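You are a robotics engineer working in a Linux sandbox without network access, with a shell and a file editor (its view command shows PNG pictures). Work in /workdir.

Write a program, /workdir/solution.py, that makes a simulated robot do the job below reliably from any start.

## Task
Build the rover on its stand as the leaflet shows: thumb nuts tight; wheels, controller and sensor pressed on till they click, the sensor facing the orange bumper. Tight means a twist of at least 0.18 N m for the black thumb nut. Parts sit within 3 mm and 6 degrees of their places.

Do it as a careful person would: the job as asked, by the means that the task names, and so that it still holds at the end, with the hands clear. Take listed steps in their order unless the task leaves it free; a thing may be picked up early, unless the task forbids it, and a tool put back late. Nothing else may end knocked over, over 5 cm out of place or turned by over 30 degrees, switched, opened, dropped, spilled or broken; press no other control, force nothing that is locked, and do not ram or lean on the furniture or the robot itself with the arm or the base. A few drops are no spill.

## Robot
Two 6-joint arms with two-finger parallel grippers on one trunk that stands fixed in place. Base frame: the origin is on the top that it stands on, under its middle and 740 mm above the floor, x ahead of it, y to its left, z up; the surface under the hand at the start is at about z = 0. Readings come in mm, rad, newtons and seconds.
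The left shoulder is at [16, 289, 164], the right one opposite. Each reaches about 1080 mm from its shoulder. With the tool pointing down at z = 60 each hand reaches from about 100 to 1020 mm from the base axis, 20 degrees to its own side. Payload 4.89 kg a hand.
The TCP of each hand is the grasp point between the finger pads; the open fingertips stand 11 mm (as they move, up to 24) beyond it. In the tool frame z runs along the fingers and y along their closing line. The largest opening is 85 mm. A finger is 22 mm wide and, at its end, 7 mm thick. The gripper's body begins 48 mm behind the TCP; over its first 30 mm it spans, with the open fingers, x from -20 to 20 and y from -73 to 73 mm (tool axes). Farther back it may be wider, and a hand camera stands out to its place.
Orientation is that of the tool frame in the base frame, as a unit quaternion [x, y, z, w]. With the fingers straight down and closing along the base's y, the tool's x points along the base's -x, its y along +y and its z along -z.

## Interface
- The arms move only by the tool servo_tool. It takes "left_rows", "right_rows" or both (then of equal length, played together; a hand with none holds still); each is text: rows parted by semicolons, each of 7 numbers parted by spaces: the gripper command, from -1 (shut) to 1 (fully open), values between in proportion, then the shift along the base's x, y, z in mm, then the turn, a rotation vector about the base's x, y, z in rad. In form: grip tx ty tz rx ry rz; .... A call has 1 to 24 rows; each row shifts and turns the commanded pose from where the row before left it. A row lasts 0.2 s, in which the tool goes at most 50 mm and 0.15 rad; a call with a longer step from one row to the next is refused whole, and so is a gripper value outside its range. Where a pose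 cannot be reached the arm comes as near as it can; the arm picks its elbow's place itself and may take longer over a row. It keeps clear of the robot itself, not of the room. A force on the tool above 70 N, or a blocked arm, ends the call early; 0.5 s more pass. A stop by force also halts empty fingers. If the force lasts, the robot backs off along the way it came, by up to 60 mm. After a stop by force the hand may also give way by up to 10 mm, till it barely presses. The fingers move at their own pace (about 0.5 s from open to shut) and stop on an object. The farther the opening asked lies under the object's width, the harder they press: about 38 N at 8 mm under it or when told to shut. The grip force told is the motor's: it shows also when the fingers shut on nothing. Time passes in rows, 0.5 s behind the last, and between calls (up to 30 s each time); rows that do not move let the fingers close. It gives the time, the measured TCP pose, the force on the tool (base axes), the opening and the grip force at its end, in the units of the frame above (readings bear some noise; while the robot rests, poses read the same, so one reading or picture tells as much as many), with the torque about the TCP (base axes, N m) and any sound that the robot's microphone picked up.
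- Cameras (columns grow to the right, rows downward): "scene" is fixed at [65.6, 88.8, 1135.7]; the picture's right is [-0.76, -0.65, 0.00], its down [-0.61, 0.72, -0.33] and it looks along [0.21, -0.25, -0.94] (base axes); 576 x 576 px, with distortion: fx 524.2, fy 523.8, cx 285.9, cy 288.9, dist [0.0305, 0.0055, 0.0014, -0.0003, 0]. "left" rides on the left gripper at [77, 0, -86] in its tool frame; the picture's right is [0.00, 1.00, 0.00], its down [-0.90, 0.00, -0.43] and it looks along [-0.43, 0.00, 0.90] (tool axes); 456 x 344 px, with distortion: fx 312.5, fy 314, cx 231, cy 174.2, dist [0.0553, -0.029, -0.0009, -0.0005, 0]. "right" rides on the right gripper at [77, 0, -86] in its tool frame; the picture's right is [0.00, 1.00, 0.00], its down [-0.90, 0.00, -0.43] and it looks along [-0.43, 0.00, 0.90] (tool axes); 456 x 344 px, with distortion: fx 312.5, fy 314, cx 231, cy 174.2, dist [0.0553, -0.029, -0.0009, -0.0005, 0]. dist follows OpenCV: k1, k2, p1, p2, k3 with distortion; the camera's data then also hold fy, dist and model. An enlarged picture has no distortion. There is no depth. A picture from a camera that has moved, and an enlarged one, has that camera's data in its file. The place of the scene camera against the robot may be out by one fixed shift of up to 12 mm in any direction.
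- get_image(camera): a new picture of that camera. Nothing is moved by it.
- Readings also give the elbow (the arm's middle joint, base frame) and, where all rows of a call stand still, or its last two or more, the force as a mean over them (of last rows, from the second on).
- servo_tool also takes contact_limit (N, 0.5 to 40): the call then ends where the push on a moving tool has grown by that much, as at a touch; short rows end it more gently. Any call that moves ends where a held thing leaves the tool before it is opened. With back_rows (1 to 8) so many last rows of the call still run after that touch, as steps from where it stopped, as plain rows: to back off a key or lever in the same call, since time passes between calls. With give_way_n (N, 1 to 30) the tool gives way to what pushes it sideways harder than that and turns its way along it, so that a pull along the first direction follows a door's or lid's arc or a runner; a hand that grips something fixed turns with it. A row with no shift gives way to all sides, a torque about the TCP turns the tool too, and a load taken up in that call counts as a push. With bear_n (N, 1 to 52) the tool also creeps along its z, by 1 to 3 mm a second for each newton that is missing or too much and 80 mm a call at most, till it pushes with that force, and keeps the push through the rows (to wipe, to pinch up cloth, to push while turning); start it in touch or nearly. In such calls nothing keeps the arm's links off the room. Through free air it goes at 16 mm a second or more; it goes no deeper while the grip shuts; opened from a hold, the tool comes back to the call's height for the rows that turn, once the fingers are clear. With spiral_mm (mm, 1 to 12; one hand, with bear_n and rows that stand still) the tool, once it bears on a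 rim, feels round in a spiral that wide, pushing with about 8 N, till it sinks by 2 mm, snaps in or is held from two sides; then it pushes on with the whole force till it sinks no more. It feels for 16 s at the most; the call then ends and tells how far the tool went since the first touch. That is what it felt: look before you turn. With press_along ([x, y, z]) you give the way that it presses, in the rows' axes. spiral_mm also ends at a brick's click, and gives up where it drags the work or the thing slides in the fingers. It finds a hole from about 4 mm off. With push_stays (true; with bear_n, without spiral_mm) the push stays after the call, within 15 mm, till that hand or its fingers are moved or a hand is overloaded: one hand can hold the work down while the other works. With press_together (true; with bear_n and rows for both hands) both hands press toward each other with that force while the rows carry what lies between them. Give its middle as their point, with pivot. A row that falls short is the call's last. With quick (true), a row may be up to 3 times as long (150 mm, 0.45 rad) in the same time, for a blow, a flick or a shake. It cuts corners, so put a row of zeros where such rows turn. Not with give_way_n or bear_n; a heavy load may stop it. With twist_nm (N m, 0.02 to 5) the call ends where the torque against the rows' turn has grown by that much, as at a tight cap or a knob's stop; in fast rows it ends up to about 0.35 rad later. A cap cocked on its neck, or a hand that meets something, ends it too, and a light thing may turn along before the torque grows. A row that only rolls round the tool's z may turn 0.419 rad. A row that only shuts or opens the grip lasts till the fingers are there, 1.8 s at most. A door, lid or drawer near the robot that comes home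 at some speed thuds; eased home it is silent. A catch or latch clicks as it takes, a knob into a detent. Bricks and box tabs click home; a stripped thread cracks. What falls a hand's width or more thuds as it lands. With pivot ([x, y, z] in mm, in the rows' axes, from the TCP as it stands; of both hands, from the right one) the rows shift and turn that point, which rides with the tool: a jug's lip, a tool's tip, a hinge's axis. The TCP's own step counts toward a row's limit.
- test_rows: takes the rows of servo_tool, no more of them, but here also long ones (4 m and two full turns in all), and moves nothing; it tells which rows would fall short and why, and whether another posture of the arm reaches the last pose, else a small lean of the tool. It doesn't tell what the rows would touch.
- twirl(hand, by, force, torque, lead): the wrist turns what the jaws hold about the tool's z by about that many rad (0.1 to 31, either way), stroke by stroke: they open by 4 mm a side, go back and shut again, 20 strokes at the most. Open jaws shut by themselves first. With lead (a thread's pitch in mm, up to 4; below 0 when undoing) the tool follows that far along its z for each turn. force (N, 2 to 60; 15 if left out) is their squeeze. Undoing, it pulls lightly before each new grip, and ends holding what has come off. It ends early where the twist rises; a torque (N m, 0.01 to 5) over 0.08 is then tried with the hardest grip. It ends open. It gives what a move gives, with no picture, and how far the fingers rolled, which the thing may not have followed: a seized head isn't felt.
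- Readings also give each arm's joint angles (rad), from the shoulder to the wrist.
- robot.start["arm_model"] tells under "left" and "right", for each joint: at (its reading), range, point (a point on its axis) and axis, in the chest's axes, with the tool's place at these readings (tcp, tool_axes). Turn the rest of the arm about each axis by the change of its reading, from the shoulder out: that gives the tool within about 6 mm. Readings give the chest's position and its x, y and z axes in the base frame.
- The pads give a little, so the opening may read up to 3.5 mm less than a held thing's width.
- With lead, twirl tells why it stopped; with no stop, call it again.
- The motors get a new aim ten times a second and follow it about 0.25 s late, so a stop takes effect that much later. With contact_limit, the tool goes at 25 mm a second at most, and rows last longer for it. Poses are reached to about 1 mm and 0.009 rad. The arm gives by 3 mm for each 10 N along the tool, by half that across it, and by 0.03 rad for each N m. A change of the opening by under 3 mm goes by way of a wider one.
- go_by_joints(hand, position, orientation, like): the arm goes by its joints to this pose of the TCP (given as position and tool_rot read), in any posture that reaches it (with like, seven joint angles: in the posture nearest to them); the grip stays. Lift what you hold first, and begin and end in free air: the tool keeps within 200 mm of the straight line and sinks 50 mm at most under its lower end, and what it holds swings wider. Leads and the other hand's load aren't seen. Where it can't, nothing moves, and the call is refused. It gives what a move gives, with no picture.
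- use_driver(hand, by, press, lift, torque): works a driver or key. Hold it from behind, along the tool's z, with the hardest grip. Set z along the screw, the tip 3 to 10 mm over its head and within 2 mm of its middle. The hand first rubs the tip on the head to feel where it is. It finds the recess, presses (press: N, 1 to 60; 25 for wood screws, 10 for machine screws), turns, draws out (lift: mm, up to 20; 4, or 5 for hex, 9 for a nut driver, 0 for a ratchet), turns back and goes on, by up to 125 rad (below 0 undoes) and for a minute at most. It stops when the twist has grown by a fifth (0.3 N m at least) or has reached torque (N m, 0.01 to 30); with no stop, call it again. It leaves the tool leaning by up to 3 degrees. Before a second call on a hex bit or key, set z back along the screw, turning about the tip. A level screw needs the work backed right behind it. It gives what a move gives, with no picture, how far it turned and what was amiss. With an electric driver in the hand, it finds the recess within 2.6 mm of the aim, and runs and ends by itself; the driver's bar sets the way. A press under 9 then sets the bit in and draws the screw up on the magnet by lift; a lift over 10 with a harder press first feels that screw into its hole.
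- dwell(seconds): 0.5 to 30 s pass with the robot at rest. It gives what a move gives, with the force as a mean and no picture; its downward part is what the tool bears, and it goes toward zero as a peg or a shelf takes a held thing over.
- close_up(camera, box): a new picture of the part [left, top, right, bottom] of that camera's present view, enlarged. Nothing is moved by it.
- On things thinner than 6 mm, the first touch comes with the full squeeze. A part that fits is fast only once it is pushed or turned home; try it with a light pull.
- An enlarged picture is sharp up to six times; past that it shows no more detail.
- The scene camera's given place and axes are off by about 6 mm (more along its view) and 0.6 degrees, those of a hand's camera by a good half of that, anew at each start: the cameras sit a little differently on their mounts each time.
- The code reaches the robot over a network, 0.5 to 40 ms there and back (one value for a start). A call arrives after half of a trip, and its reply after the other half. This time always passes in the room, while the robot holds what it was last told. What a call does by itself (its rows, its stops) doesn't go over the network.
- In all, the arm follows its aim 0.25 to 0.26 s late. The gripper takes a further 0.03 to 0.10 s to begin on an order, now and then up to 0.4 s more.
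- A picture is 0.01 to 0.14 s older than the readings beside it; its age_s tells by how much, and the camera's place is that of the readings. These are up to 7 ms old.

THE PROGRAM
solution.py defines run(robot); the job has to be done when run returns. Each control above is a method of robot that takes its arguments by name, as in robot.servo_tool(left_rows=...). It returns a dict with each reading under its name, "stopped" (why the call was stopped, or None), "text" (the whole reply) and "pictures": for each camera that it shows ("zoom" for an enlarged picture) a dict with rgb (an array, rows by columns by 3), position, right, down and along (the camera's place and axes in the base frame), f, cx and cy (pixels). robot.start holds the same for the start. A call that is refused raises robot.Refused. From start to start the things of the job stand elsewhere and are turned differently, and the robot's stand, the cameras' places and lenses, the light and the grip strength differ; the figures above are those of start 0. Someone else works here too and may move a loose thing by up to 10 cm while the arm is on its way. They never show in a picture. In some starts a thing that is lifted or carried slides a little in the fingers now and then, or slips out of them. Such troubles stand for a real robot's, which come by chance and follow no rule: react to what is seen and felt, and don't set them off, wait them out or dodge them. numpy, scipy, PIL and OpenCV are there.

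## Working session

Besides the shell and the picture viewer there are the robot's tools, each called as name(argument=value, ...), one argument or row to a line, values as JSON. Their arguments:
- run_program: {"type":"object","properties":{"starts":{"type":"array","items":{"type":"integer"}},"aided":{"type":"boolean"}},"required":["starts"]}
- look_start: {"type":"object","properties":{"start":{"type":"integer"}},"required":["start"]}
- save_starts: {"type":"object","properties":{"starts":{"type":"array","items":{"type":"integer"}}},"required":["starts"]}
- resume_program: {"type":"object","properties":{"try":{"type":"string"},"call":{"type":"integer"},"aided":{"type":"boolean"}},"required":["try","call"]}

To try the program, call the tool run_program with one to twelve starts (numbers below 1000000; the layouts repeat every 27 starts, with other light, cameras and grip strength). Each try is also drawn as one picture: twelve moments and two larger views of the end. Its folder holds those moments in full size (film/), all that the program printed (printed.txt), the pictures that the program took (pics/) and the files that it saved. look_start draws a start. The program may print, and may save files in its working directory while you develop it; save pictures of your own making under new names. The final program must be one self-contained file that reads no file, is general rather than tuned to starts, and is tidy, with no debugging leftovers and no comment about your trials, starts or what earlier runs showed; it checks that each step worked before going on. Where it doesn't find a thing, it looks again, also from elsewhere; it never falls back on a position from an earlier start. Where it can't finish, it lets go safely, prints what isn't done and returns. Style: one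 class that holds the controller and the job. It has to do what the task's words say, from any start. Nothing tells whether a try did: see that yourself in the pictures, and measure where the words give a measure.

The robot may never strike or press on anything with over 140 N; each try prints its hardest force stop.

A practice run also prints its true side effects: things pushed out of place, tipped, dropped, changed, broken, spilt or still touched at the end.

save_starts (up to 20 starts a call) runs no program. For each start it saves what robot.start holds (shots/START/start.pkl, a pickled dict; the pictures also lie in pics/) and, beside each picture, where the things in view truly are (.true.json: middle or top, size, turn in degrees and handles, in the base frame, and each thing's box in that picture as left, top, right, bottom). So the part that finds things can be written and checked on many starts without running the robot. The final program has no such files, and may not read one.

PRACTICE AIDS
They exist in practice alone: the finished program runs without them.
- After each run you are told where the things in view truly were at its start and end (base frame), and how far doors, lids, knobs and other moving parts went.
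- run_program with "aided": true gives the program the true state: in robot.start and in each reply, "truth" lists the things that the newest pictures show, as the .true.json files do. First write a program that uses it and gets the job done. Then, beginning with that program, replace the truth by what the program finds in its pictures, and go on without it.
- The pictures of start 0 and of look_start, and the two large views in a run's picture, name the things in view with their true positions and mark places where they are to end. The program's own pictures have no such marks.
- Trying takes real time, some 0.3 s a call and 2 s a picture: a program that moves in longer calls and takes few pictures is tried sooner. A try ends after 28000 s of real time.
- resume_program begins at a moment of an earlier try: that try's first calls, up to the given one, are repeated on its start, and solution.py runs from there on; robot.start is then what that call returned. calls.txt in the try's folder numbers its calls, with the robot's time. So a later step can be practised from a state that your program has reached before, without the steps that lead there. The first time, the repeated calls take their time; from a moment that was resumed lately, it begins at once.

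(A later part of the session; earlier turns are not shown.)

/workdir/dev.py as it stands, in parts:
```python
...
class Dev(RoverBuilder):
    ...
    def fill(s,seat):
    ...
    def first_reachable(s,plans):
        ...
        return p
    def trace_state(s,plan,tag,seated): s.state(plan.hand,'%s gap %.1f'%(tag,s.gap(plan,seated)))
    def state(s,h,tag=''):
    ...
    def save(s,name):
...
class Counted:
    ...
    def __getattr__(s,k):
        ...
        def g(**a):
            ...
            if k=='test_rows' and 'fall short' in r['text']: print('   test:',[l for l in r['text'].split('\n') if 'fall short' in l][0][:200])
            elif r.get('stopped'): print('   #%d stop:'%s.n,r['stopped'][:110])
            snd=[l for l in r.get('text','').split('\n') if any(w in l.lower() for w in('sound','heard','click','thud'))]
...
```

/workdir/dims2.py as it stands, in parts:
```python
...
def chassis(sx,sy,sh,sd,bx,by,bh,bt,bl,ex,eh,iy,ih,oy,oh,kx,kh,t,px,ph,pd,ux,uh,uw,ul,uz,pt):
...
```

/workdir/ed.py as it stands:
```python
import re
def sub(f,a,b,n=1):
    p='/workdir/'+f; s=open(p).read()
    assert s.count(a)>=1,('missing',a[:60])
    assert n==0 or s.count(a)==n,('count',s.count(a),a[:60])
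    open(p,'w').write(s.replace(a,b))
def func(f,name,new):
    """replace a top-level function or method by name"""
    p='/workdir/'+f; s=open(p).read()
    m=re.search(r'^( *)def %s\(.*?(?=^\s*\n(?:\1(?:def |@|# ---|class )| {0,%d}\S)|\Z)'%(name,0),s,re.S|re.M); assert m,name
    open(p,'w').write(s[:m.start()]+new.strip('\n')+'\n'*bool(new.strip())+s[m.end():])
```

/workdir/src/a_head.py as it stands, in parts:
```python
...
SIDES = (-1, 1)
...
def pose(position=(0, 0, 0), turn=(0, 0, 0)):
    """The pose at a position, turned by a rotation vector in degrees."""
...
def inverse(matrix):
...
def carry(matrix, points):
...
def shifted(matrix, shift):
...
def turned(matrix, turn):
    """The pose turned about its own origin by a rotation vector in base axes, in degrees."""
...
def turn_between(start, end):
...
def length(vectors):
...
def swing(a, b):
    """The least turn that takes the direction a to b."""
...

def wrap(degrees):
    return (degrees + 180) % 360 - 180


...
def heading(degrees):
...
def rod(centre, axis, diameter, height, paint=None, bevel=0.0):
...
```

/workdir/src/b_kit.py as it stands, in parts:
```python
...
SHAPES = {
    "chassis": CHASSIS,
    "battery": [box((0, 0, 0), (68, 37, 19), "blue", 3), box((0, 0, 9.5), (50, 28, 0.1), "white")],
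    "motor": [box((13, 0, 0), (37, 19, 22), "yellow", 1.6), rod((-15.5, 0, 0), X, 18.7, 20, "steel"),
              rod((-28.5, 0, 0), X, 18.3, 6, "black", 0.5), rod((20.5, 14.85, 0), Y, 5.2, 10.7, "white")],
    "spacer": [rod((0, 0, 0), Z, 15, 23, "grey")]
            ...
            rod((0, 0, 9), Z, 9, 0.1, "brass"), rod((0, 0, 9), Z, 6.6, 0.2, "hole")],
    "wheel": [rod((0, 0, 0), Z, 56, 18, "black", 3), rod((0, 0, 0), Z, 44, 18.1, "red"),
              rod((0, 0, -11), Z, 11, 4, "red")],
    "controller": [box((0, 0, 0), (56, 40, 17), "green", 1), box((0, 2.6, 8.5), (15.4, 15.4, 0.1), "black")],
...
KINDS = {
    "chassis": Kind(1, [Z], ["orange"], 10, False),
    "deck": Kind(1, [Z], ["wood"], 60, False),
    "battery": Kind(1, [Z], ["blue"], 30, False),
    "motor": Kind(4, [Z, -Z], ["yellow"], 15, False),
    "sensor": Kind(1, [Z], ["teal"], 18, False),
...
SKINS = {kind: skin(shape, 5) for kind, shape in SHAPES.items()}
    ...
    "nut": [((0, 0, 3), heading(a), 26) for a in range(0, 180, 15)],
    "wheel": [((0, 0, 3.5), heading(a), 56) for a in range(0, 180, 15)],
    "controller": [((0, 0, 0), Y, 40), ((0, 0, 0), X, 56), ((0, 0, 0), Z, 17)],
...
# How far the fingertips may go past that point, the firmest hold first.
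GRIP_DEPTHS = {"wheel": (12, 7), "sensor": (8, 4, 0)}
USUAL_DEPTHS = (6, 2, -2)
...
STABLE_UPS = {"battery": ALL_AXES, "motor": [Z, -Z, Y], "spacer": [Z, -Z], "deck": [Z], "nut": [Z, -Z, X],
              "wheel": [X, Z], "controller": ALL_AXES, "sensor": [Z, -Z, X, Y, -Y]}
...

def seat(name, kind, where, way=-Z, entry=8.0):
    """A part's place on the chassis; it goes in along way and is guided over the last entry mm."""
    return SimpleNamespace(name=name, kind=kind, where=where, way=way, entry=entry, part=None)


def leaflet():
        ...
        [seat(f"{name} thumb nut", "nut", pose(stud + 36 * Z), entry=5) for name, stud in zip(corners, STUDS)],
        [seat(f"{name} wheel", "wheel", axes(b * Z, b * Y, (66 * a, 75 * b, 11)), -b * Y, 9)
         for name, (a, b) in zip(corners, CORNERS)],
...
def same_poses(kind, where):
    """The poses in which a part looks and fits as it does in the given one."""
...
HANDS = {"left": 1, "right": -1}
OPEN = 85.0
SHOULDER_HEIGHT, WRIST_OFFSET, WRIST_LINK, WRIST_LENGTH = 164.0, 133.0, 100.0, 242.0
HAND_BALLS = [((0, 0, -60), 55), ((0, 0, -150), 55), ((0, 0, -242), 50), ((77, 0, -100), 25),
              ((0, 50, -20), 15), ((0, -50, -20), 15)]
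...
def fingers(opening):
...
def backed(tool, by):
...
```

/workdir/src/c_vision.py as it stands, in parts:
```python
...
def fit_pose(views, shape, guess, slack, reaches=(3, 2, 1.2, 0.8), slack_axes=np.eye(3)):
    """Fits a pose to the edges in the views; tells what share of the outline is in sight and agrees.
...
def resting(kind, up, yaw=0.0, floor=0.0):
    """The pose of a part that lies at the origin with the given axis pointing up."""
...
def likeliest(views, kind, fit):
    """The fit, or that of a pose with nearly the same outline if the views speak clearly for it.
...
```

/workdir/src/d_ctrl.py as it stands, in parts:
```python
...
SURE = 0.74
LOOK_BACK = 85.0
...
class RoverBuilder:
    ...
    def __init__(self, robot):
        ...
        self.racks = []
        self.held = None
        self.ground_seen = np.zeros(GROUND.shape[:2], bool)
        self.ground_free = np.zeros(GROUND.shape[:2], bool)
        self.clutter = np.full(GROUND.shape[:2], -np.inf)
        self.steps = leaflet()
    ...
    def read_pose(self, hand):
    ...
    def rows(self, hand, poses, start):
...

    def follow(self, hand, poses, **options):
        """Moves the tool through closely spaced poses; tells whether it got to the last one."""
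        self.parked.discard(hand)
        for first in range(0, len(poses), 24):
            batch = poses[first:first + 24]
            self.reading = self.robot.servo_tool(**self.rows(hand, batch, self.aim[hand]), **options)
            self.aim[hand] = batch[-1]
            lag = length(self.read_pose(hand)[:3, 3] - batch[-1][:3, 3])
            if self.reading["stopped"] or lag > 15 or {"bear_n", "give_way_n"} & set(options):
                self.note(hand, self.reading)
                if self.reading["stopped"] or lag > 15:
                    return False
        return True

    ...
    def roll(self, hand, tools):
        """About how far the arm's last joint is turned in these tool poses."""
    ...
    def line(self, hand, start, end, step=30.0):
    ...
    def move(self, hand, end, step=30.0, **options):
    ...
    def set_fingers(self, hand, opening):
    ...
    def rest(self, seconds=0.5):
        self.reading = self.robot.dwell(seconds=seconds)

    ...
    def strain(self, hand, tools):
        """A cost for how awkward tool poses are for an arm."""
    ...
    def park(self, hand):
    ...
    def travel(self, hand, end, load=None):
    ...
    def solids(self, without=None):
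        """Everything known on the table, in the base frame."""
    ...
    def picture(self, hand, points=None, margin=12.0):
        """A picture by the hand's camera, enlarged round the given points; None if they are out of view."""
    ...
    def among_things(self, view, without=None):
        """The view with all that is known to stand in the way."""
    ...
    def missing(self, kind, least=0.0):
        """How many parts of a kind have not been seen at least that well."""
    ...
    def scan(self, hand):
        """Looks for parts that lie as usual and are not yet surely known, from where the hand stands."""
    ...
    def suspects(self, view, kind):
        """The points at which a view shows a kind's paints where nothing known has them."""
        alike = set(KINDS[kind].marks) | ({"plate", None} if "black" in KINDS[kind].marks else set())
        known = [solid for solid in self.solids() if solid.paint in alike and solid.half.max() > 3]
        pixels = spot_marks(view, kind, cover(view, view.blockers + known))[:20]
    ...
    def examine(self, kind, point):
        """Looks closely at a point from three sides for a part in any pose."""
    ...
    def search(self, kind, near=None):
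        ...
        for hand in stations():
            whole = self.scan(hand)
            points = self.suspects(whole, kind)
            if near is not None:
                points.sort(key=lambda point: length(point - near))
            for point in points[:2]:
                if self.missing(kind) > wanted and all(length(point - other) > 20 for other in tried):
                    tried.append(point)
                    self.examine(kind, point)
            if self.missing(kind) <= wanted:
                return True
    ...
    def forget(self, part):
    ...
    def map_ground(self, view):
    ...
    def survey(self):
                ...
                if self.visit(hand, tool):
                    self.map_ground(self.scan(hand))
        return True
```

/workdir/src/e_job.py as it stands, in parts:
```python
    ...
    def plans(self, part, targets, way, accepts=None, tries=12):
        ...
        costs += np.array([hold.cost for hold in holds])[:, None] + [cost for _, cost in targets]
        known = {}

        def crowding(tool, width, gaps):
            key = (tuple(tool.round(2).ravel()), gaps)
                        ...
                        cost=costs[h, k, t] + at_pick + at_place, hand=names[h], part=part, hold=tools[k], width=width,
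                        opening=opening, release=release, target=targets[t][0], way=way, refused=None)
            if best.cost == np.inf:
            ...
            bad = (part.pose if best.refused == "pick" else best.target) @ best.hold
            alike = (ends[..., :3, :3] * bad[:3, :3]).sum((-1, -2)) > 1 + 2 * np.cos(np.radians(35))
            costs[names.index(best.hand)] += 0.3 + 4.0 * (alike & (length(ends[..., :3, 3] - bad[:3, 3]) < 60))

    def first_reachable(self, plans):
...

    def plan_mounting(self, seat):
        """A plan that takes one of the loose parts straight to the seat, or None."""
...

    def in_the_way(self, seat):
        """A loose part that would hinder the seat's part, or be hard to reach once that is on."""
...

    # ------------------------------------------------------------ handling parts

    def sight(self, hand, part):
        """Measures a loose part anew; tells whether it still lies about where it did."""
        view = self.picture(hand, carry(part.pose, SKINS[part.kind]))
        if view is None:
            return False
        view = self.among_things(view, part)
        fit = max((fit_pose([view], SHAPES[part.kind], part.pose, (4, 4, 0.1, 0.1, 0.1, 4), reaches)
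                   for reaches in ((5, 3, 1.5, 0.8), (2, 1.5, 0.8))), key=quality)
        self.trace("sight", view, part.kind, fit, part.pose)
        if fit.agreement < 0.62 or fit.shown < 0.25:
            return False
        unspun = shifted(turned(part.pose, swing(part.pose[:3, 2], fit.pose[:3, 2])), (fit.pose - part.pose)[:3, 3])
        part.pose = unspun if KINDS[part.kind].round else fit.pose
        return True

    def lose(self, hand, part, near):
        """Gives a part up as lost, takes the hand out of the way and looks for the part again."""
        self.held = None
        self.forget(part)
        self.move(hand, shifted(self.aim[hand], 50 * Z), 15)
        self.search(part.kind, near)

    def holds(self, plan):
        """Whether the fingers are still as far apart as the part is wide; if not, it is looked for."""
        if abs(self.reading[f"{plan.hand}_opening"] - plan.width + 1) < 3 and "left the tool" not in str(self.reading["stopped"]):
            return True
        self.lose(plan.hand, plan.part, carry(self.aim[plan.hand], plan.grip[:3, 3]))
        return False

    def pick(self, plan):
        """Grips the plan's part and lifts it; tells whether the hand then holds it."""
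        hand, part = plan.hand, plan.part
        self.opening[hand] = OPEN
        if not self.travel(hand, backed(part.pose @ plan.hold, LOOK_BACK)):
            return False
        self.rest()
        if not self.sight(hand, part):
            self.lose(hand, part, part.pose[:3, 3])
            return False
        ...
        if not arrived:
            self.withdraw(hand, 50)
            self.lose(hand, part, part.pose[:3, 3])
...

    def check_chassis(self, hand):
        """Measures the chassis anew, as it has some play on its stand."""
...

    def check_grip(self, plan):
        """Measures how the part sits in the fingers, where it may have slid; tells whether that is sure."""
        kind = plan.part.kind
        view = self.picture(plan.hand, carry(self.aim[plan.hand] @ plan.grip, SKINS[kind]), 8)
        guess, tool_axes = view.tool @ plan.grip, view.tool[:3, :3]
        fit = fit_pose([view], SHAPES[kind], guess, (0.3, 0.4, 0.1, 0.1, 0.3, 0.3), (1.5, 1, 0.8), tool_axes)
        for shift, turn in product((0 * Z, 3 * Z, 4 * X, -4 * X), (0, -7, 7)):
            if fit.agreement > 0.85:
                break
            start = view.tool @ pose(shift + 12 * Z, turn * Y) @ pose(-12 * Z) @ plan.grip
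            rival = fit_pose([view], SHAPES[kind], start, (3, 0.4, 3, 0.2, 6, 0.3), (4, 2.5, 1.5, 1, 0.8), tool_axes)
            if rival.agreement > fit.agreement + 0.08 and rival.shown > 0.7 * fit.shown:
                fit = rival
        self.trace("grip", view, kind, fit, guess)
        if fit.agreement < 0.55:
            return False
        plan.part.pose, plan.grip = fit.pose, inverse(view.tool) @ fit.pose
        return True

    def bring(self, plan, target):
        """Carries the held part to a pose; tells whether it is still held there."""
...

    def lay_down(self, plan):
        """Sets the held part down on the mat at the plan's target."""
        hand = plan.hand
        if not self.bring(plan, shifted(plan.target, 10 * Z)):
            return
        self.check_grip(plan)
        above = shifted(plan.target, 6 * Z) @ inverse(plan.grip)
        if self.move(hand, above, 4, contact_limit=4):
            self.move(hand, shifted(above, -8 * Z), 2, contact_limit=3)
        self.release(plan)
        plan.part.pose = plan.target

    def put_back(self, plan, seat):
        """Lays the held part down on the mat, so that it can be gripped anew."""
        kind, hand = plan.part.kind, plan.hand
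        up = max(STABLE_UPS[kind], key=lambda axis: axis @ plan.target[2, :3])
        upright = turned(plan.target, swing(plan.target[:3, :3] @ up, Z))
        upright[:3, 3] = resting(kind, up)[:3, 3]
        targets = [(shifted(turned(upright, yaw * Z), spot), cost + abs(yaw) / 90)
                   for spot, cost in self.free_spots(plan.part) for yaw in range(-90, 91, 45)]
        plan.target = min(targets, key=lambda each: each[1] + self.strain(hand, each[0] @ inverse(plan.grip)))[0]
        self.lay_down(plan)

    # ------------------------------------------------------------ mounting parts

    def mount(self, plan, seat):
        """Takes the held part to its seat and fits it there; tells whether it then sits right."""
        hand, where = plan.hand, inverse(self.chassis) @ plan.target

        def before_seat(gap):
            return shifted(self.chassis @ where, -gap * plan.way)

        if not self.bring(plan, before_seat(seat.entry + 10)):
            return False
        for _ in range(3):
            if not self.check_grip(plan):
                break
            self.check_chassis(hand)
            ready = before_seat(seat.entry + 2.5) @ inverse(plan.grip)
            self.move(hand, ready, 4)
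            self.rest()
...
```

View /workdir/tmp/m.jpg

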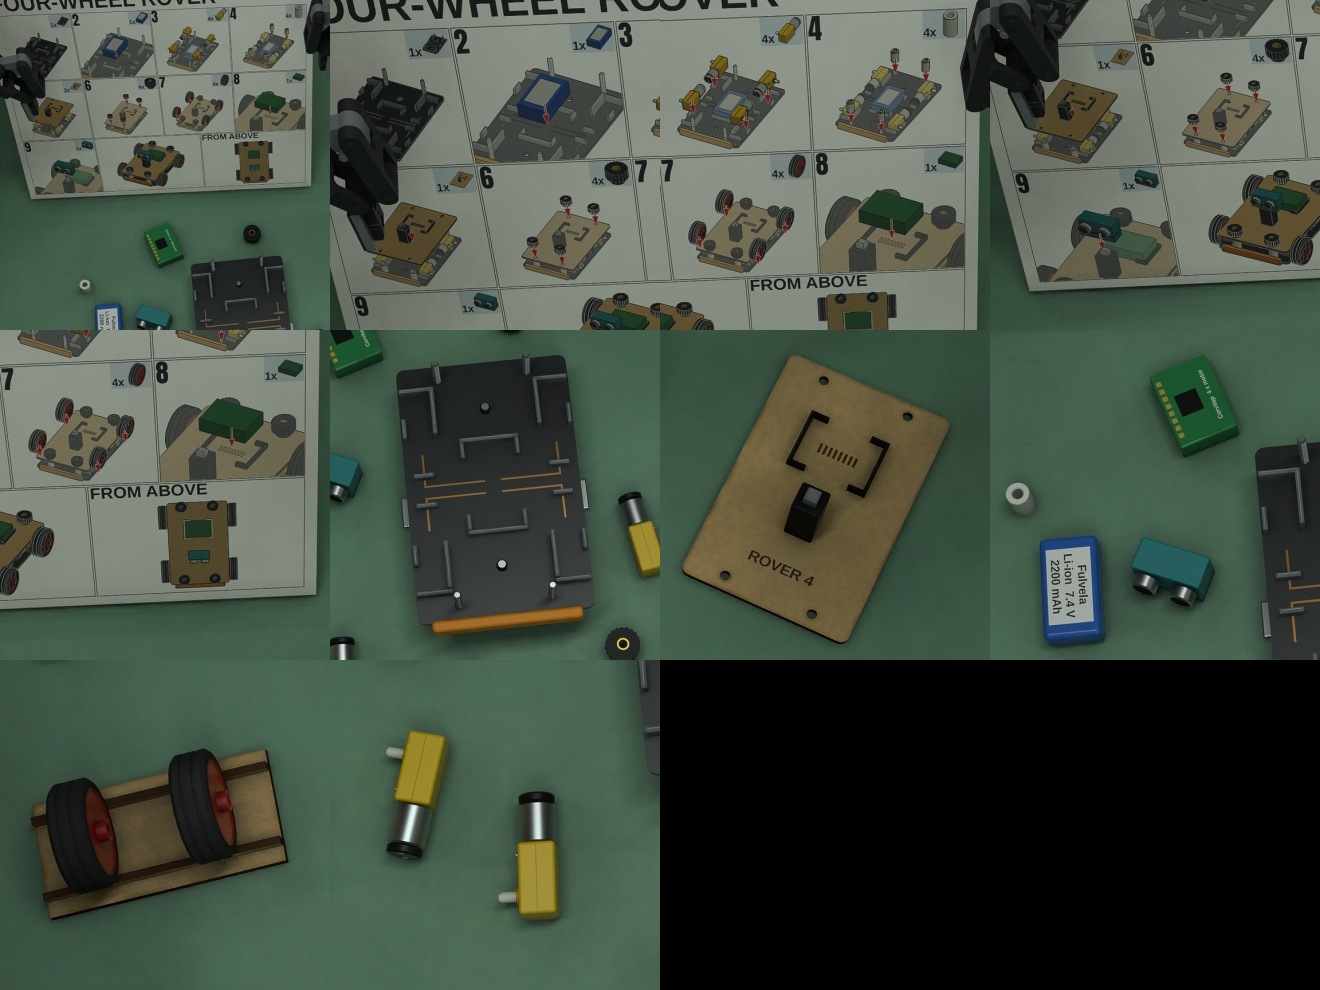

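```bash
cd /workdir && python3 - <<'E'
from ed import *
import re
# ---- kit
sub('src/b_kit.py','''    "wheel": [rod((0, 0, 0), Z, 56, 18, "black", 3), rod((0, 0, 0), Z, 44, 18.1, "red"),
              rod((0, 0, -11), Z, 11, 4, "red")],''','''    "wheel": [rod((0, 0, 0), Z, 56, 18, "black", 3), rod((0, 0, -11), Z, 11, 4, "red")]
    + [rod((0, 0, 9 * side), Z, 44, 0.1, "red") for side in SIDES],''')
sub('src/b_kit.py','''    "wheel": [((0, 0, 3.5), heading(a), 56) for a in range(0, 180, 15)],''','''    "wheel": [((0, 0, z), heading(a), 56) for a in range(0, 180, 15) for z in (3.5, -3.5)],''')
sub('src/b_kit.py','"wheel": (12, 7)','"wheel": (12, 7, 2, -2)')
sub('src/b_kit.py','(66 * a, 75 * b, 11)','(66 * a, 75.3 * b, 11)')
sub('src/b_kit.py','''

def seat(name,''','''
# The parts that click home, and the push in newtons that they may be given.
CLICK_FORCES = {"wheel": 12, "controller": 22, "sensor": 22}
# The twists in N m to which a thumb nut is turned: the second is for a grip too weak for the first.
NUT_TWISTS = (0.26, 0.21)
THREAD_PITCH = 1.0


def seat(name,''')
sub('src/b_kit.py','''OPEN = 85.0
''','''OPEN = 85.0
ARM_STIFFNESS = 2.8
''')
# ---- ctrl
sub('src/d_ctrl.py','''        self.held = None
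        self.ground_seen''','''        self.held = None
        self.sounds = []
        self.failed_grips = []
        self.ground_seen''')
func('src/d_ctrl.py','note','''
    def take(self, reading):
        self.reading = reading
        self.sounds += re.findall(r"heard: (.*)", reading["text"])

    def lose_track(self, hand):
        """Notes that the commanded pose is no longer known exactly; the next picture will tell it."""
        self.aim[hand] = self.read_pose(hand)
        self.adrift.add(hand)
''')
func('src/d_ctrl.py','follow','''
    def follow(self, hand, poses, **options):
        """Moves the tool through closely spaced poses; tells whether it got to the last one."""
        self.parked.discard(hand)
        for first in range(0, len(poses), 24):
            batch = poses[first:first + 24]
            self.take(self.robot.servo_tool(**self.rows(hand, batch, self.aim[hand]), **options))
            self.aim[hand] = batch[-1]
            if self.reading["stopped"] or length(self.read_pose(hand)[:3, 3] - batch[-1][:3, 3]) > 15:
                self.lose_track(hand)
                return False
        return True
''')
sub('src/d_ctrl.py','self.reading = self.robot.dwell(seconds=seconds)','self.take(self.robot.dwell(seconds=seconds))')
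sub('src/d_ctrl.py','''            whole = self.scan(hand)
            points = self.suspects(whole, kind)
''','''            points = self.suspects(self.picture(hand), kind)
''')
sub('src/d_ctrl.py','''            for point in points[:2]:
                if self.missing(kind) > wanted and all(length(point - other) > 20 for other in tried):
                    tried.append(point)
                    self.examine(kind, point)
''','''            for point in [point for point in points if all(length(point - other) > 20 for other in tried)][:3]:
                if self.missing(kind) > wanted:
                    tried.append(point)
                    self.examine(kind, point)
''')
sub('src/d_ctrl.py','''                    self.map_ground(self.scan(hand))
        return True''','''                    self.map_ground(self.scan(hand))
        for part in [part for part in self.parts if part.quality < SURE]:
            self.forget(part)
            self.examine(part.kind, part.pose[:3, 3])
        for kind in list(KINDS)[1:]:
            while self.missing(kind) and self.search(kind):
                pass
        return True''')
# ---- job
s=open('src/e_job.py').read()
head=s[:s.index('    # ------------------------------------------------------------ handling parts')]
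head=head.replace('''        known = {}

        def crowding''','''        for hand, tool in self.failed_grips:
            costs[names.index(hand)] += 3.0 * alike(picks, tool)[:, None]
        known = {}

        def crowding''')
head=head.replace('''            alike = (ends[..., :3, :3] * bad[:3, :3]).sum((-1, -2)) > 1 + 2 * np.cos(np.radians(35))
            costs[names.index(best.hand)] += 0.3 + 4.0 * (alike & (length(ends[..., :3, 3] - bad[:3, 3]) < 60))
''','''            costs[names.index(best.hand)] += 0.3 + 4.0 * alike(ends, bad)
''')
head=head.replace('way=way, refused=None)','way=way, refused=None,\n                        begun=False)')
a=head.index('    def plan_mounting'); b=head.index('    def in_the_way')
head=head[:a]+'''    def begun(self, part, seat):
        """If a loose part stands in line with the seat and has entered it: its gap, and its pose when home."""
        way = self.chassis[:3, :3] @ seat.way
        home = min(same_poses(seat.kind, self.chassis @ seat.where), key=lambda each: length(turn_between(each, part.pose)))
        if KINDS[seat.kind].round:
            home = shifted(turned(part.pose, swing(part.pose[:3, 2], home[:3, 2])), (home - part.pose)[:3, 3])
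        offset = (home - part.pose)[:3, 3]
        if length(np.cross(offset, way)) < 2.5 and offset @ way < seat.entry + 2 and length(turn_between(home, part.pose)) < 5:
            return offset @ way, home
        return None

    def plan_mounting(self, seat):
        """A plan that takes one of the loose parts straight to the seat, or None."""
        targets = [(target, 0.0) for target in same_poses(seat.kind, self.chassis @ seat.where)]
        accepts = (lambda hold: hold.tool[2, 2] < -0.999) if seat.kind == "nut" else None
        way = self.chassis[:3, :3] @ seat.way
        for part in self.loose(seat.kind):
            if self.begun(part, seat):
                plan = self.first_reachable(self.plans(part, [(self.begun(part, seat)[1], 0.0)], way, accepts))
                if plan:
                    plan.begun = True
                return plan
        options = [next(self.plans(part, targets, way, accepts), None) for part in self.loose(seat.kind)]
        for option in sorted(filter(None, options), key=lambda plan: plan.cost):
            plan = self.first_reachable(self.plans(option.part, targets, way, accepts))
            if plan:
                return plan
        return None

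'''+head[b:]
old=s[s.index('    # ------------------------------------------------------------ handling parts'):]
def get(name):
    return re.search(r'^    def %s\(.*?(?=^    def |^    # ---)'%name,old,re.S|re.M).group(0)
new='''    # ------------------------------------------------------------ handling parts

    def sight(self, hand, part):
        """Measures a loose part anew; tells whether it still lies about where it did."""
        view = self.picture(hand, carry(part.pose, SKINS[part.kind]))
        if view is None:
            return False
        view = self.among_things(view, part)
        fit = max((fit_pose([view], SHAPES[part.kind], part.pose, (4, 4, 0.1, 0.1, 0.1, 4), reaches)
                   for reaches in ((5, 3, 1.5, 0.8), (2, 1.5, 0.8))), key=quality)
        if KINDS[part.kind].round:
            fit = fit._replace(pose=without_spin(fit.pose, part.pose))
        fit = likeliest([view], part.kind, fit)
        self.trace("sight", view, part.kind, fit, part.pose)
        if fit.agreement < 0.62 or fit.shown < 0.25:
            return False
        part.pose = fit.pose
        return True

    def lose(self, hand, part, near):
        """Gives a part up as lost, takes the hand out of the way and looks for the part again."""
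        self.held = None
        self.forget(part)
        self.move(hand, shifted(self.aim[hand], 50 * Z), 15)
        self.search(part.kind, near)

    def dropped(self, plan):
        """Whether the part has left the fingers."""
        return (abs(self.reading[f"{plan.hand}_opening"] - plan.width + 1) > 3
                or "left the tool" in str(self.reading["stopped"]))

    def holds(self, plan):
        """Whether the hand still holds the part; if not, the part is looked for."""
        if self.dropped(plan):
            self.lose(plan.hand, plan.part, carry(self.aim[plan.hand], plan.grip[:3, 3]))
            return False
        return True

    def pick(self, plan):
        """Grips the plan's part; tells whether the hand then holds it."""
        hand, part, planned = plan.hand, plan.part, plan.part.pose
        self.opening[hand] = OPEN
        if not self.travel(hand, backed(planned @ plan.hold, LOOK_BACK)):
            self.failed_grips.append((hand, planned @ plan.hold))
            return False
        self.rest()
        if not self.sight(hand, part):
            self.failed_grips.append((hand, planned @ plan.hold))
            self.lose(hand, part, planned[:3, 3])
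            return False
        tool = part.pose @ plan.hold
        cost, self.opening[hand] = self.crowding(tool, plan.width, self.solids(without=part), (14, 6))
        if cost == np.inf or length(turn_between(planned, part.pose)) > 10:
            self.opening[hand] = OPEN
            return False
        near, opening = backed(tool, 45), self.opening[hand]
        gripped = (self.follow(hand, self.line(hand, self.aim[hand], near, 15) + [near])
                   and self.move(hand, tool, 5, contact_limit=8))
        if gripped:
            tool = self.settle(hand, tool, tool[:3, 2], 1.2)
            self.set_fingers(hand, max(plan.width - 12, 0))
            gripped = not self.dropped(plan)
        if not gripped:
            self.failed_grips.append((hand, tool))
            self.set_fingers(hand, opening)
            self.withdraw(hand, 50)
            self.lose(hand, part, part.pose[:3, 3])
            return False
        grip = inverse(tool) @ part.pose
        plan.grip = shifted(grip, (inverse(plan.hold) - grip)[1, 3] * Y)
        self.held = part
        return plan.begun or self.lift(plan, tool)

    def lift(self, plan, tool):
        """Gently frees a gripped part from where it lies; tells whether the hand then holds it."""
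        hand, shift = plan.hand, self.way_out(plan, tool)
        for step in ([3 * Z, shift] if shift.any() else []) + [10 * Z]:
            self.move(hand, shifted(self.aim[hand], step), 4, contact_limit=6)
        return self.holds(plan)

'''+get('withdraw')+get('release')+get('settle')+get('check_chassis')+'''    def check_grip(self, plan):
        """Measures how the part sits in the fingers, where it may have slid; tells whether that is sure."""
        kind = plan.part.kind
        view = self.among_things(self.picture(plan.hand, carry(self.aim[plan.hand] @ plan.grip, SKINS[kind]), 8))
        guess, tool_axes = view.tool @ plan.grip, view.tool[:3, :3]
        fit = fit_pose([view], SHAPES[kind], guess, (0.3, 0.4, 0.1, 0.1, 0.3, 0.3), (1.5, 1, 0.8), tool_axes)
        for shift, turn in product((0 * Z, 3 * Z, 4 * X, -4 * X), (0, -7, 7)):
            if fit.agreement > 0.85:
                break
            start = view.tool @ pose(shift + 12 * Z, turn * Y) @ pose(-12 * Z) @ plan.grip
            rival = fit_pose([view], SHAPES[kind], start, (3, 0.4, 3, 0.2, 6, 0.3), (4, 2.5, 1.5, 1, 0.8), tool_axes)
            if rival.agreement > fit.agreement + 0.08 and rival.shown > 0.7 * fit.shown:
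                fit = rival
        self.trace("grip", view, kind, fit, guess)
        if fit.agreement < 0.55 or length(turn_between(fit.pose, likeliest([view], kind, fit).pose)) > 45:
            return False
        plan.part.pose, plan.grip = fit.pose, inverse(view.tool) @ fit.pose
        return True

'''+get('bring')+'''    def lay_down(self, plan):
        """Sets the held part down on the mat at the plan's target."""
        hand = plan.hand
        if not self.bring(plan, shifted(plan.target, 14 * Z)):
            return
        sure = self.check_grip(plan)
        above = shifted(plan.target, 6 * Z) @ inverse(plan.grip)
        if self.move(hand, above, 4, contact_limit=4):
            self.move(hand, shifted(above, -8 * Z), 2, contact_limit=3)
        self.release(plan)
        plan.part.pose = plan.target
        if not sure:
            self.lose(hand, plan.part, plan.target[:3, 3])

    def put_back(self, plan):
        """Lays the held part down on the mat, so that it can be gripped anew."""
        kind, hand, now = plan.part.kind, plan.hand, self.aim[plan.hand] @ plan.grip
        up = max(STABLE_UPS[kind], key=lambda axis: axis @ now[2, :3])
        upright = turned(now, swing(now[:3, :3] @ up, Z))
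        upright[:3, 3] = resting(kind, up)[:3, 3]
        targets = [(shifted(turned(upright, yaw * Z), spot), cost + abs(yaw) / 90)
                   for spot, cost in self.free_spots(plan.part) for yaw in range(-90, 91, 45)]
        plan.target = min(targets, key=lambda each: each[1] + self.strain(hand, each[0] @ inverse(plan.grip)))[0]
        self.lay_down(plan)

    # ------------------------------------------------------------ mounting parts

    def mount(self, plan, seat):
        """Takes the held part to its seat and fastens it there; tells whether it then sits right."""
        hand = plan.hand
        if seat.kind == "nut" and not plan.begun:
            plan.target = turned(plan.target, (110 - self.roll(hand, plan.target @ plan.hold)) * Z)
        where = inverse(self.chassis) @ plan.target
        if not plan.begun and not self.bring(plan, shifted(plan.target, -(seat.entry + 10) * plan.way)):
            return False
        for attempt in range(3):
            if attempt or not plan.begun:
                if not self.check_grip(plan):
                    break
                self.check_chassis(hand)
                plan.target = self.chassis @ where
                ready = shifted(plan.target, -(seat.entry + 2.5) * plan.way) @ inverse(plan.grip)
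                self.move(hand, ready, 4)
                self.rest()
                self.settle(hand, ready, plan.way, 0.45)
            if not self.holds(plan):
                return False
            if seat.kind == "nut":
                return self.finish(plan, seat, self.screw_on(plan, seat))
            if self.click_on(plan) if seat.kind in CLICK_FORCES else self.fit_in(plan, 3, 12):
                return self.finish(plan, seat, True)
            if not self.holds(plan):
                return False
            self.ease(plan)
            if not self.advance(plan, self.gap(plan) - seat.entry - 10, 2, contact_limit=4):
                return self.holds(plan) and self.finish(plan, seat, self.gap(plan) < 2.5)
        self.put_back(plan)
        return False

    def gap(self, plan):
        """How far the held part still is from its target."""
        return (plan.target @ inverse(plan.grip) - self.read_pose(plan.hand))[:3, 3] @ plan.way

    def push(self, plan):
        """The force with which the hand presses along the plan's way."""
        return -np.dot(self.reading[f"{plan.hand}_force"], plan.way)

    def advance(self, plan, by, step, **options):
        return self.move(plan.hand, shifted(self.aim[plan.hand], by * plan.way), step, **options)

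    def ease(self, plan):
        """Takes the push off the part."""
        if self.push(plan) > 2.5:
            self.advance(plan, (1 - self.push(plan)) / ARM_STIFFNESS, 2)

    def fit_in(self, plan, beyond, force):
        """Moves the held part into its seat, feeling for the way if it lands on a rim."""
        for _ in range(2):
            if self.gap(plan) > 2.5 - beyond and not self.dropped(plan):
                if self.advance(plan, self.gap(plan) + beyond, force / 4, contact_limit=force) or self.gap(plan) < 2.5:
                    break
        self.trace_state(plan, "in")
        if self.gap(plan) > 2.5 and not self.dropped(plan):
            self.follow(plan.hand, [self.aim[plan.hand]], bear_n=max(force, 8), spiral_mm=4, press_along=list(plan.way))
            self.lose_track(plan.hand)
            self.trace_state(plan, "spiral")
        return self.gap(plan) < 2.5 and not self.dropped(plan)

    def click_on(self, plan):
        """Presses the held part on, a little harder each time, till it is heard to click."""
        self.sounds = []
        self.fit_in(plan, 0, 6)
        for _ in range(14):
            if any("snap" in sound or "click" in sound for sound in self.sounds):
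                return True
            if self.dropped(plan) or abs(self.gap(plan)) > 4 or self.push(plan) > CLICK_FORCES[plan.part.kind]:
                break
            self.advance(plan, 0.8, 1)
            self.trace_state(plan, "push")
        return False

    def screw_on(self, plan, seat):
        """Starts the held thumb nut on its stud and turns it till it is tight."""
        hand, stud = plan.hand, plan.target[:3, 3]
        if not plan.begun:
            self.advance(plan, self.gap(plan) - 2, 1.5, contact_limit=3)
            self.trace_state(plan, "touch")
            start = self.aim[hand]
            self.follow(hand, [pose(stud + (0.5 + THREAD_PITCH * a / 360) * plan.way, a * plan.way) @ pose(-stud) @ start
                               for a in np.arange(0, 221, 7.5)], twist_nm=0.15)
        if self.dropped(plan):
            return False
        gap = self.gap(plan)
        self.set_fingers(hand, plan.release)
        square = turned(self.aim[hand], swing(self.aim[hand][:3, 2], plan.way))
        square[:3, 3] = (plan.target @ plan.hold)[:3, 3] - gap * plan.way
        self.move(hand, square, 3)
        self.settle(hand, square, plan.way, 0.5)
        plan.grip = inverse(plan.hold)
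        for twist in (NUT_TWISTS[0],) * 3 + (NUT_TWISTS[1],):
            self.take(self.robot.twirl(hand=hand, by=31, lead=THREAD_PITCH, torque=twist))
            self.lose_track(hand)
            self.trace_state(plan, "twirl %s" % self.reading["fingers rolled"])
            if self.reading["stopped"]:
                return "torque asked" in self.reading["stopped"] and self.gap(plan) < 2.5
        return False

    def finish(self, plan, seat, fast):
        """Lets go of a part and checks by eye that it sits in its place."""
        hand, part = plan.hand, plan.part
        self.ease(plan)
        self.release(plan)
        self.set_fingers(hand, OPEN)
        where = self.chassis @ seat.where
        view = self.among_things(self.picture(hand, carry(where, SKINS[seat.kind])), part)
        fit = fit_pose([view], SHAPES[seat.kind], where, (1, 1, 0.5, 1, 1, 1))
        self.trace("seat", view, seat.kind, fit, where)
        if not fast or fit.agreement < 0.66 or length(fit.pose[:3, 3] - where[:3, 3]) > 2.5:
            self.lose(hand, part, where[:3, 3])
            part = next((each for each in self.loose(seat.kind) if self.begun(each, seat)), None)
            if not fast or part is None or self.begun(part, seat)[0] > 2:
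                return False
        part.seat, part.quality, seat.part = seat, 1.0, part
        return True

'''+get('fill').rstrip()+'''

    # ------------------------------------------------------------ the job

    def run(self):
        """Builds the rover step by step and reports what is left undone."""
        seats = [seat for step in self.steps for seat in step]
        try:
            if self.survey():
                all(self.fill(seat) for seat in seats)
        finally:
            for hand in HANDS:
                self.park(hand)
        undone = [seat.name for seat in seats if seat.part is None]
        print("Not done: " + ", ".join(undone) if undone else "The rover is built.")

    def trace(self, *a):
        pass

    trace_locate = trace_state = trace
'''
open('src/e_job.py','w').write(head+new)
sub('src/e_job.py','''        if KINDS[seat.kind].round:
            home = shifted(turned(part.pose, swing(part.pose[:3, 2], home[:3, 2])), (home - part.pose)[:3, 3])
''','''        if KINDS[seat.kind].round:
            home = without_spin(home, part.pose)
''')
sub('src/a_head.py','''def wrap(degrees):''','''def without_spin(matrix, model):
    """The pose with the origin and z axis of matrix that is turned the least from the model."""
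    return shifted(turned(model, swing(model[:3, 2], matrix[:3, 2])), (matrix - model)[:3, 3])


def alike(matrices, model):
    """Which of the poses are within 35 degrees and 60 mm of the model."""
    facing = (matrices[..., :3, :3] * model[:3, :3]).sum((-1, -2)) > 1 + 2 * np.cos(np.radians(35))
    return facing & (length(matrices[..., :3, 3] - model[:3, 3]) < 60)


def wrap(degrees):''')
sub('src/d_ctrl.py','''        alike = set(KINDS[kind].marks) | ({"plate", None} if "black" in KINDS[kind].marks else set())
        known = [solid for solid in self.solids() if solid.paint in alike and''','''        paints = set(KINDS[kind].marks) | ({"plate", None} if "black" in KINDS[kind].marks else set())
        known = [solid for solid in self.solids() if solid.paint in paints and''')
sub('dev.py',"def trace_state(s,plan,tag,seated): s.state(plan.hand,'%s gap %.1f'%(tag,s.gap(plan,seated)))","def trace_state(s,plan,tag): s.state(plan.hand,'%s gap %.1f'%(tag,s.gap(plan)))")
sub('dev.py',"""            elif r.get('stopped'): print""","""            elif r.get('stopped') and not ('as much as was asked' in r['stopped'] and a.get('contact_limit') not in(8,4)): print""")
E
./build.sh; python3 -c "import rover"; cat > solution.py <<'E'
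import sys
sys.path.insert(0,'/workdir')
from dev import *
def run(robot):
    b=Dev(robot)
    try:
        ok=b.survey(); b.save('survey')
        for k,step in enumerate(b.steps):
            for seat in step:
                if not b.fill(seat): return
            b.save('step%d'%k)
    except Exception:
        import traceback; traceback.print_exc(file=sys.stdout)
    finally:
        for h in HANDS: b.park(h)
        print('cpu',time.process_time()); print('\n'*3000)
E
```

```text
(no output)
```

run_program(
  starts=[0,3,2,6,11,8],
)

```text
start 0: the program ran to its end; ended at 1513 s after 1037 calls; force stops 0; side effects: none; picture: runs/021_start0/film.png
truly, at the start (base frame, mm): yellow gear motor middle [240.0, 36.0, 11.0], turned 24.0 degrees; yellow gear motor middle [128.0, 111.0, 11.0], turned -149.0 degrees; yellow gear motor middle [218.0, -186.0, 11.0], turned -9.0 degrees; yellow gear motor middle [328.0, -260.0, 11.0], turned -166.0 degrees; blue battery pack middle [439.0, 60.0, 10.0], turned -171.0 degrees; wooden deck middle [397.0, -385.0, 26.0], turned -77.0 degrees; white spacer middle [402.0, 179.0, 12.0], turned -129.0 degrees; white spacer middle [224.0, 206.0, 12.0], turned 14.0 degrees; white spacer middle [479.0, 172.0, 12.0], turned -176.0 degrees; white spacer middle [344.0, 394.0, 12.0], turned 92.0 degrees; rover wheel middle [119.0, 230.0, 34.0], turned 3.0 degrees; rover wheel middle [165.0, -316.0, 34.0], turned 14.0 degrees; rover wheel middle [179.0, -374.0, 34.0], turned -166.0 degrees; black thumb nut middle [170.0, -64.0, 9.0], turned 168.0 degrees; black thumb nut middle [243.0, -446.0, 9.0], turned 146.0 degrees; black thumb nut middle [430.0, -194.0, 9.0], turned -100.0 degrees
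truly, at the end (base frame, mm): blue battery pack middle [300.0, -50.0, 54.0], turned 90.0 degrees; wooden deck middle [300.0, -50.0, 93.0], turned -90.0 degrees; white spacer middle [211.0, -16.0, 55.0], turned -122.0 degrees; rover wheel middle [234.0, -123.0, 54.0], turned 179.0 degrees; rover wheel middle [366.0, 23.0, 54.0], turned 180.0 degrees; rover wheel middle [234.0, 24.0, 54.0], turned 177.0 degrees; rover wheel middle [365.0, -123.0, 54.0], turned 177.0 degrees; black thumb nut middle [389.0, -84.0, 80.0], turned 138.0 degrees; black thumb nut middle [389.0, -16.0, 80.0], turned 161.0 degrees; black thumb nut middle [211.0, -84.0, 80.0], turned -123.0 degrees; black thumb nut middle [211.0, -16.0, 80.0], turned 157.0 degrees; green controller middle [336.0, -50.0, 80.0], turned 90.0 degrees; distance sensor middle [268.0, -50.0, 125.0], turned -90.0 degrees; small stock bin middle [350.0, -580.0, 35.0], turned -90.0 degrees; small stock bin middle [350.0, 480.0, 35.0], turned -90.0 degrees

start 3: the program ran to its end; ended at 2574 s after 1843 calls; force stops 0; side effects: none; picture: runs/021_start3/film.png
truly, at the start (base frame, mm): yellow gear motor middle [159.0, 37.0, 11.0], turned -36.0 degrees; yellow gear motor middle [271.0, 44.0, 11.0], turned -151.0 degrees; yellow gear motor middle [128.0, -126.0, 11.0], turned 31.0 degrees; yellow gear motor middle [357.0, -147.0, 11.0], turned -156.0 degrees; blue battery pack middle [403.0, 290.0, 10.0], turned -30.0 degrees; wooden deck middle [422.0, -356.0, 26.0], turned 15.0 degrees; white spacer middle [260.0, 391.0, 12.0], turned 70.0 degrees; white spacer middle [182.0, 232.0, 12.0], turned 94.0 degrees; white spacer middle [378.0, 95.0, 12.0], turned -137.0 degrees; white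 spacer middle [415.0, 151.0, 12.0], turned 60.0 degrees; rover wheel middle [315.0, 145.0, 34.0], turned -4.0 degrees; rover wheel middle [319.0, 205.0, 34.0], turned 176.0 degrees; rover wheel middle [277.0, -325.0, 34.0], turned -22.0 degrees; rover wheel middle [254.0, -381.0, 34.0], turned 158.0 degrees; black thumb nut middle [108.0, -222.0, 9.0], turned 24.0 degrees; black thumb nut middle [483.0, -179.0, 9.0], turned -103.0 degrees
truly, at the end (base frame, mm): wooden deck middle [300.0, -50.0, 93.0], turned -90.0 degrees; white spacer middle [388.0, -16.0, 55.0], turned 47.0 degrees; rover wheel middle [315.0, 145.0, 34.0], turned -4.0 degrees; rover wheel middle [319.0, 205.0, 34.0], turned 176.0 degrees; rover wheel middle [277.0, -325.0, 34.0], turned -22.0 degrees; rover wheel middle [254.0, -381.0, 34.0], turned 158.0 degrees; black thumb nut middle [389.0, -84.0, 80.0], turned -144.0 degrees; black thumb nut middle [211.0, -16.0, 80.0], turned -121.0 degrees; black thumb nut middle [211.0, -84.0, 80.0], turned 7.0 degrees; black thumb nut middle [354.0, -60.0, 84.0], turned -114.0 degrees; green controller middle [193.0, 347.0, 9.0], turned -44.0 degrees; distance sensor middle [69.0, 72.0, 14.0], turned -79.0 degrees; small stock bin middle [350.0, 480.0, 35.0], turned -90.0 degrees; wheel rest middle [265.0, -355.0, 6.0], turned -112.0 degrees

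start 2: the program ran to its end; ended at 2161 s after 1517 calls; force stops 0; side effects: none; picture: runs/021_start2/film.png
truly, at the start (base frame, mm): yellow gear motor middle [302.0, 17.0, 11.0], turned -11.0 degrees; yellow gear motor middle [212.0, 55.0, 11.0], turned 149.0 degrees; yellow gear motor middle [181.0, -191.0, 11.0], turned -1.0 degrees; blue battery pack middle [442.0, -66.0, 10.0], turned -79.0 degrees; wooden deck middle [436.0, -480.0, 26.0], turned -95.0 degrees; white spacer middle [151.0, -65.0, 12.0], turned 120.0 degrees; white spacer middle [355.0, -259.0, 12.0], turned 34.0 degrees; white spacer middle [157.0, -20.0, 12.0], turned 108.0 degrees; white spacer middle [354.0, 284.0, 12.0], turned -160.0 degrees; rover wheel middle [111.0, 86.0, 34.0], turned 20.0 degrees; rover wheel middle [90.0, 143.0, 34.0], turned -160.0 degrees; rover wheel middle [215.0, -472.0, 34.0], turned 176.0 degrees; black thumb nut middle [426.0, -322.0, 9.0], turned 35.0 degrees; black thumb nut middle [481.0, -132.0, 9.0], turned -82.0 degrees; black thumb nut middle [449.0, -220.0, 9.0], turned 29.0 degrees; black thumb nut middle [255.0, -229.0, 9.0], turned -75.0 degrees
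truly, at the end (base frame, mm):

start 6: the program ran to its end; ended at 1455 s after 930 calls; force stops 3, the hardest at 98 N; side effects: none; picture: runs/021_start6/film.png
truly, at the start (base frame, mm): yellow gear motor middle [309.0, 87.0, 11.0], turned -24.0 degrees; yellow gear motor middle [170.0, 82.0, 11.0], turned -156.0 degrees; yellow gear motor middle [227.0, -182.0, 11.0], turned 27.0 degrees; yellow gear motor middle [135.0, -143.0, 11.0], turned -179.0 degrees; blue battery pack middle [36.0, -109.0, 10.0], turned 24.0 degrees; wooden deck middle [345.0, -439.0, 26.0], turned -87.0 degrees; white spacer middle [501.0, 204.0, 12.0], turned 4.0 degrees; white spacer middle [361.0, -107.0, 12.0], turned 11.0 degrees; white spacer middle [382.0, 247.0, 12.0], turned -59.0 degrees; white spacer middle [112.0, -20.0, 12.0], turned -80.0 degrees; rover wheel middle [112.0, 211.0, 34.0], turned 16.0 degrees; rover wheel middle [96.0, 269.0, 34.0], turned -164.0 degrees; rover wheel middle [38.0, -293.0, 29.0], turned -180.0 degrees; black thumb nut middle [351.0, -322.0, 9.0], turned 175.0 degrees; black thumb nut middle [382.0, -167.0, 9.0], turned -124.0 degrees; black thumb nut middle [283.0, -262.0, 9.0], turned -125.0 degrees
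truly, at the end (base frame, mm): wooden deck middle [251.0, -51.0, 93.0], turned -90.0 degrees; white spacer middle [161.0, -17.0, 55.0], turned -123.0 degrees; white spacer middle [162.0, -85.0, 55.0], turned -81.0 degrees; rover wheel middle [302.0, -139.0, 11.0], turned -172.0 degrees; rover wheel middle [54.0, -258.0, 34.0], turned -17.0 degrees; rover wheel middle [38.0, -293.0, 29.0], turned -180.0 degrees; black thumb nut middle [161.0, -84.0, 80.0], turned -179.0 degrees; black thumb nut middle [161.0, -16.0, 80.0], turned -133.0 degrees; green controller middle [312.0, 180.0, 9.0], turned -80.0 degrees; distance sensor middle [222.0, 183.0, 14.0], turned 116.0 degrees; rover base middle [246.0, -50.0, 59.0], turned -90.0 degrees; wheel rest middle [43.0, -292.0, 6.0], turned -107.0 degrees; small stock bin middle [300.0, -580.0, 35.0], turned -90.0 degrees; leaflet middle [597.0, -77.0, 133.0], turned -85.0 degrees

start 11: the program ran to its end; ended at 375 s after 375 calls; force stops 0; side effects: none; picture: runs/021_start11/film.png
truly, at the start (base frame, mm): yellow gear motor middle [323.0, 223.0, 11.0], turned -34.0 degrees; yellow gear motor middle [235.0, 216.0, 11.0], turned 160.0 degrees; yellow gear motor middle [172.0, -15.0, 11.0], turned -7.0 degrees; yellow gear motor middle [226.0, -154.0, 11.0], turned -161.0 degrees; blue battery pack middle [96.0, 181.0, 10.0], turned -155.0 degrees; wooden deck middle [521.0, -268.0, 26.0], turned 98.0 degrees; white spacer middle [432.0, -124.0, 12.0], turned 62.0 degrees; white spacer middle [338.0, -146.0, 12.0], turned 48.0 degrees; white spacer middle [345.0, 383.0, 12.0], turned -81.0 degrees; white spacer middle [428.0, 141.0, 12.0], turned -157.0 degrees; rover wheel middle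 [257.0, 360.0, 34.0], turned 31.0 degrees; rover wheel middle [226.0, 411.0, 34.0], turned -149.0 degrees; rover wheel middle [98.0, -189.0, 34.0], turned 1.0 degrees; rover wheel middle [99.0, -249.0, 34.0], turned -179.0 degrees; black thumb nut middle [277.0, 153.0, 9.0], turned -63.0 degrees; black thumb nut middle [453.0, 33.0, 9.0], turned 137.0 degrees
truly, at the end (base frame, mm): yellow gear motor middle [255.0, 105.0, 55.0], turned 0.0 degrees; yellow gear motor middle [253.0, 146.0, 11.0], turned 42.0 degrees; yellow gear motor middle [255.0, -6.0, 55.0], turned 0.0 degrees; yellow gear motor middle [346.0, -6.0, 55.0], turned -180.0 degrees; blue battery pack middle [301.0, 50.0, 54.0], turned -90.0 degrees; wooden deck middle [521.0, -268.0, 26.0], turned 98.0 degrees; white spacer middle [432.0, -124.0, 12.0], turned 62.0 degrees; white spacer middle [338.0, -146.0, 12.0], turned 48.0 degrees; white spacer middle [428.0, 141.0, 12.0], turned -157.0 degrees; rover wheel middle [98.0, -189.0, 34.0], turned 1.0 degrees; rover wheel middle [99.0, -249.0, 34.0], turned -179.0 degrees; black thumb nut middle [288.0, 150.0, 9.0], turned -62.0 degrees; black thumb nut middle [453.0, 33.0, 9.0], turned 137.0 degrees; black thumb nut middle [271.0, -245.0, 9.0], turned 160.0 degrees; black thumb nut middle [150.0, -354.0, 9.0], turned -87.0 degrees; green controller middle [440.0, -22.0, 9.0], turned -1.0 degrees

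start 8: the program ran to its end; ended at 5156 s after 1796 calls; force stops 0; side effects: none; picture: runs/021_start8/film.png
truly, at the start (base frame, mm): yellow gear motor middle [144.0, 46.0, 11.0], turned 23.0 degrees; yellow gear motor middle [258.0, -81.0, 11.0], turned -27.0 degrees; yellow gear motor middle [356.0, -52.0, 11.0], turned 148.0 degrees; blue battery pack middle [343.0, 412.0, 10.0], turned -25.0 degrees; wooden deck middle [431.0, -338.0, 26.0], turned -94.0 degrees; white spacer middle [359.0, 335.0, 12.0], turned -94.0 degrees; white spacer middle [424.0, 43.0, 12.0], turned -167.0 degrees; white spacer middle [93.0, 204.0, 12.0], turned 57.0 degrees; white spacer middle [122.0, 109.0, 12.0], turned 30.0 degrees; rover wheel middle [232.0, 402.0, 34.0], turned 167.0 degrees; rover wheel middle [76.0, -211.0, 34.0], turned 37.0 degrees; rover wheel middle [112.0, -259.0, 34.0], turned -143.0 degrees; black thumb nut middle [475.0, -6.0, 9.0], turned -86.0 degrees; black thumb nut middle [356.0, -184.0, 9.0], turned 166.0 degrees; black thumb nut middle [372.0, 149.0, 9.0], turned -159.0 degrees; black thumb nut middle [484.0, -173.0, 9.0], turned 39.0 degrees
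truly, at the end (base frame, mm): yellow gear motor middle [345.0, -7.0, 55.0], turned 180.0 degrees; wooden deck middle [301.0, 50.0, 93.0], turned -90.0 degrees; rover wheel middle [232.0, 402.0, 34.0], turned 167.0 degrees; rover wheel middle [76.0, -211.0, 34.0], turned 37.0 degrees; rover wheel middle [112.0, -259.0, 34.0], turned -143.0 degrees; black thumb nut middle [211.0, 17.0, 80.0], turned 113.0 degrees; black thumb nut middle [390.0, 14.0, 98.0], turned -81.0 degrees; black thumb nut middle [389.0, 15.0, 80.0], turned 16.0 degrees; green controller middle [457.0, 166.0, 9.0], turned -113.0 degrees; distance sensor middle [371.0, 200.0, 14.0], turned -171.0 degrees; small stock bin middle [350.0, 580.0, 35.0], turned -90.0 degrees; small stock bin middle [350.0, -480.0, 35.0], turned -90.0 degrees; wheel rest middle [226.0, 374.0, 6.0], turned -103.0 degrees
```

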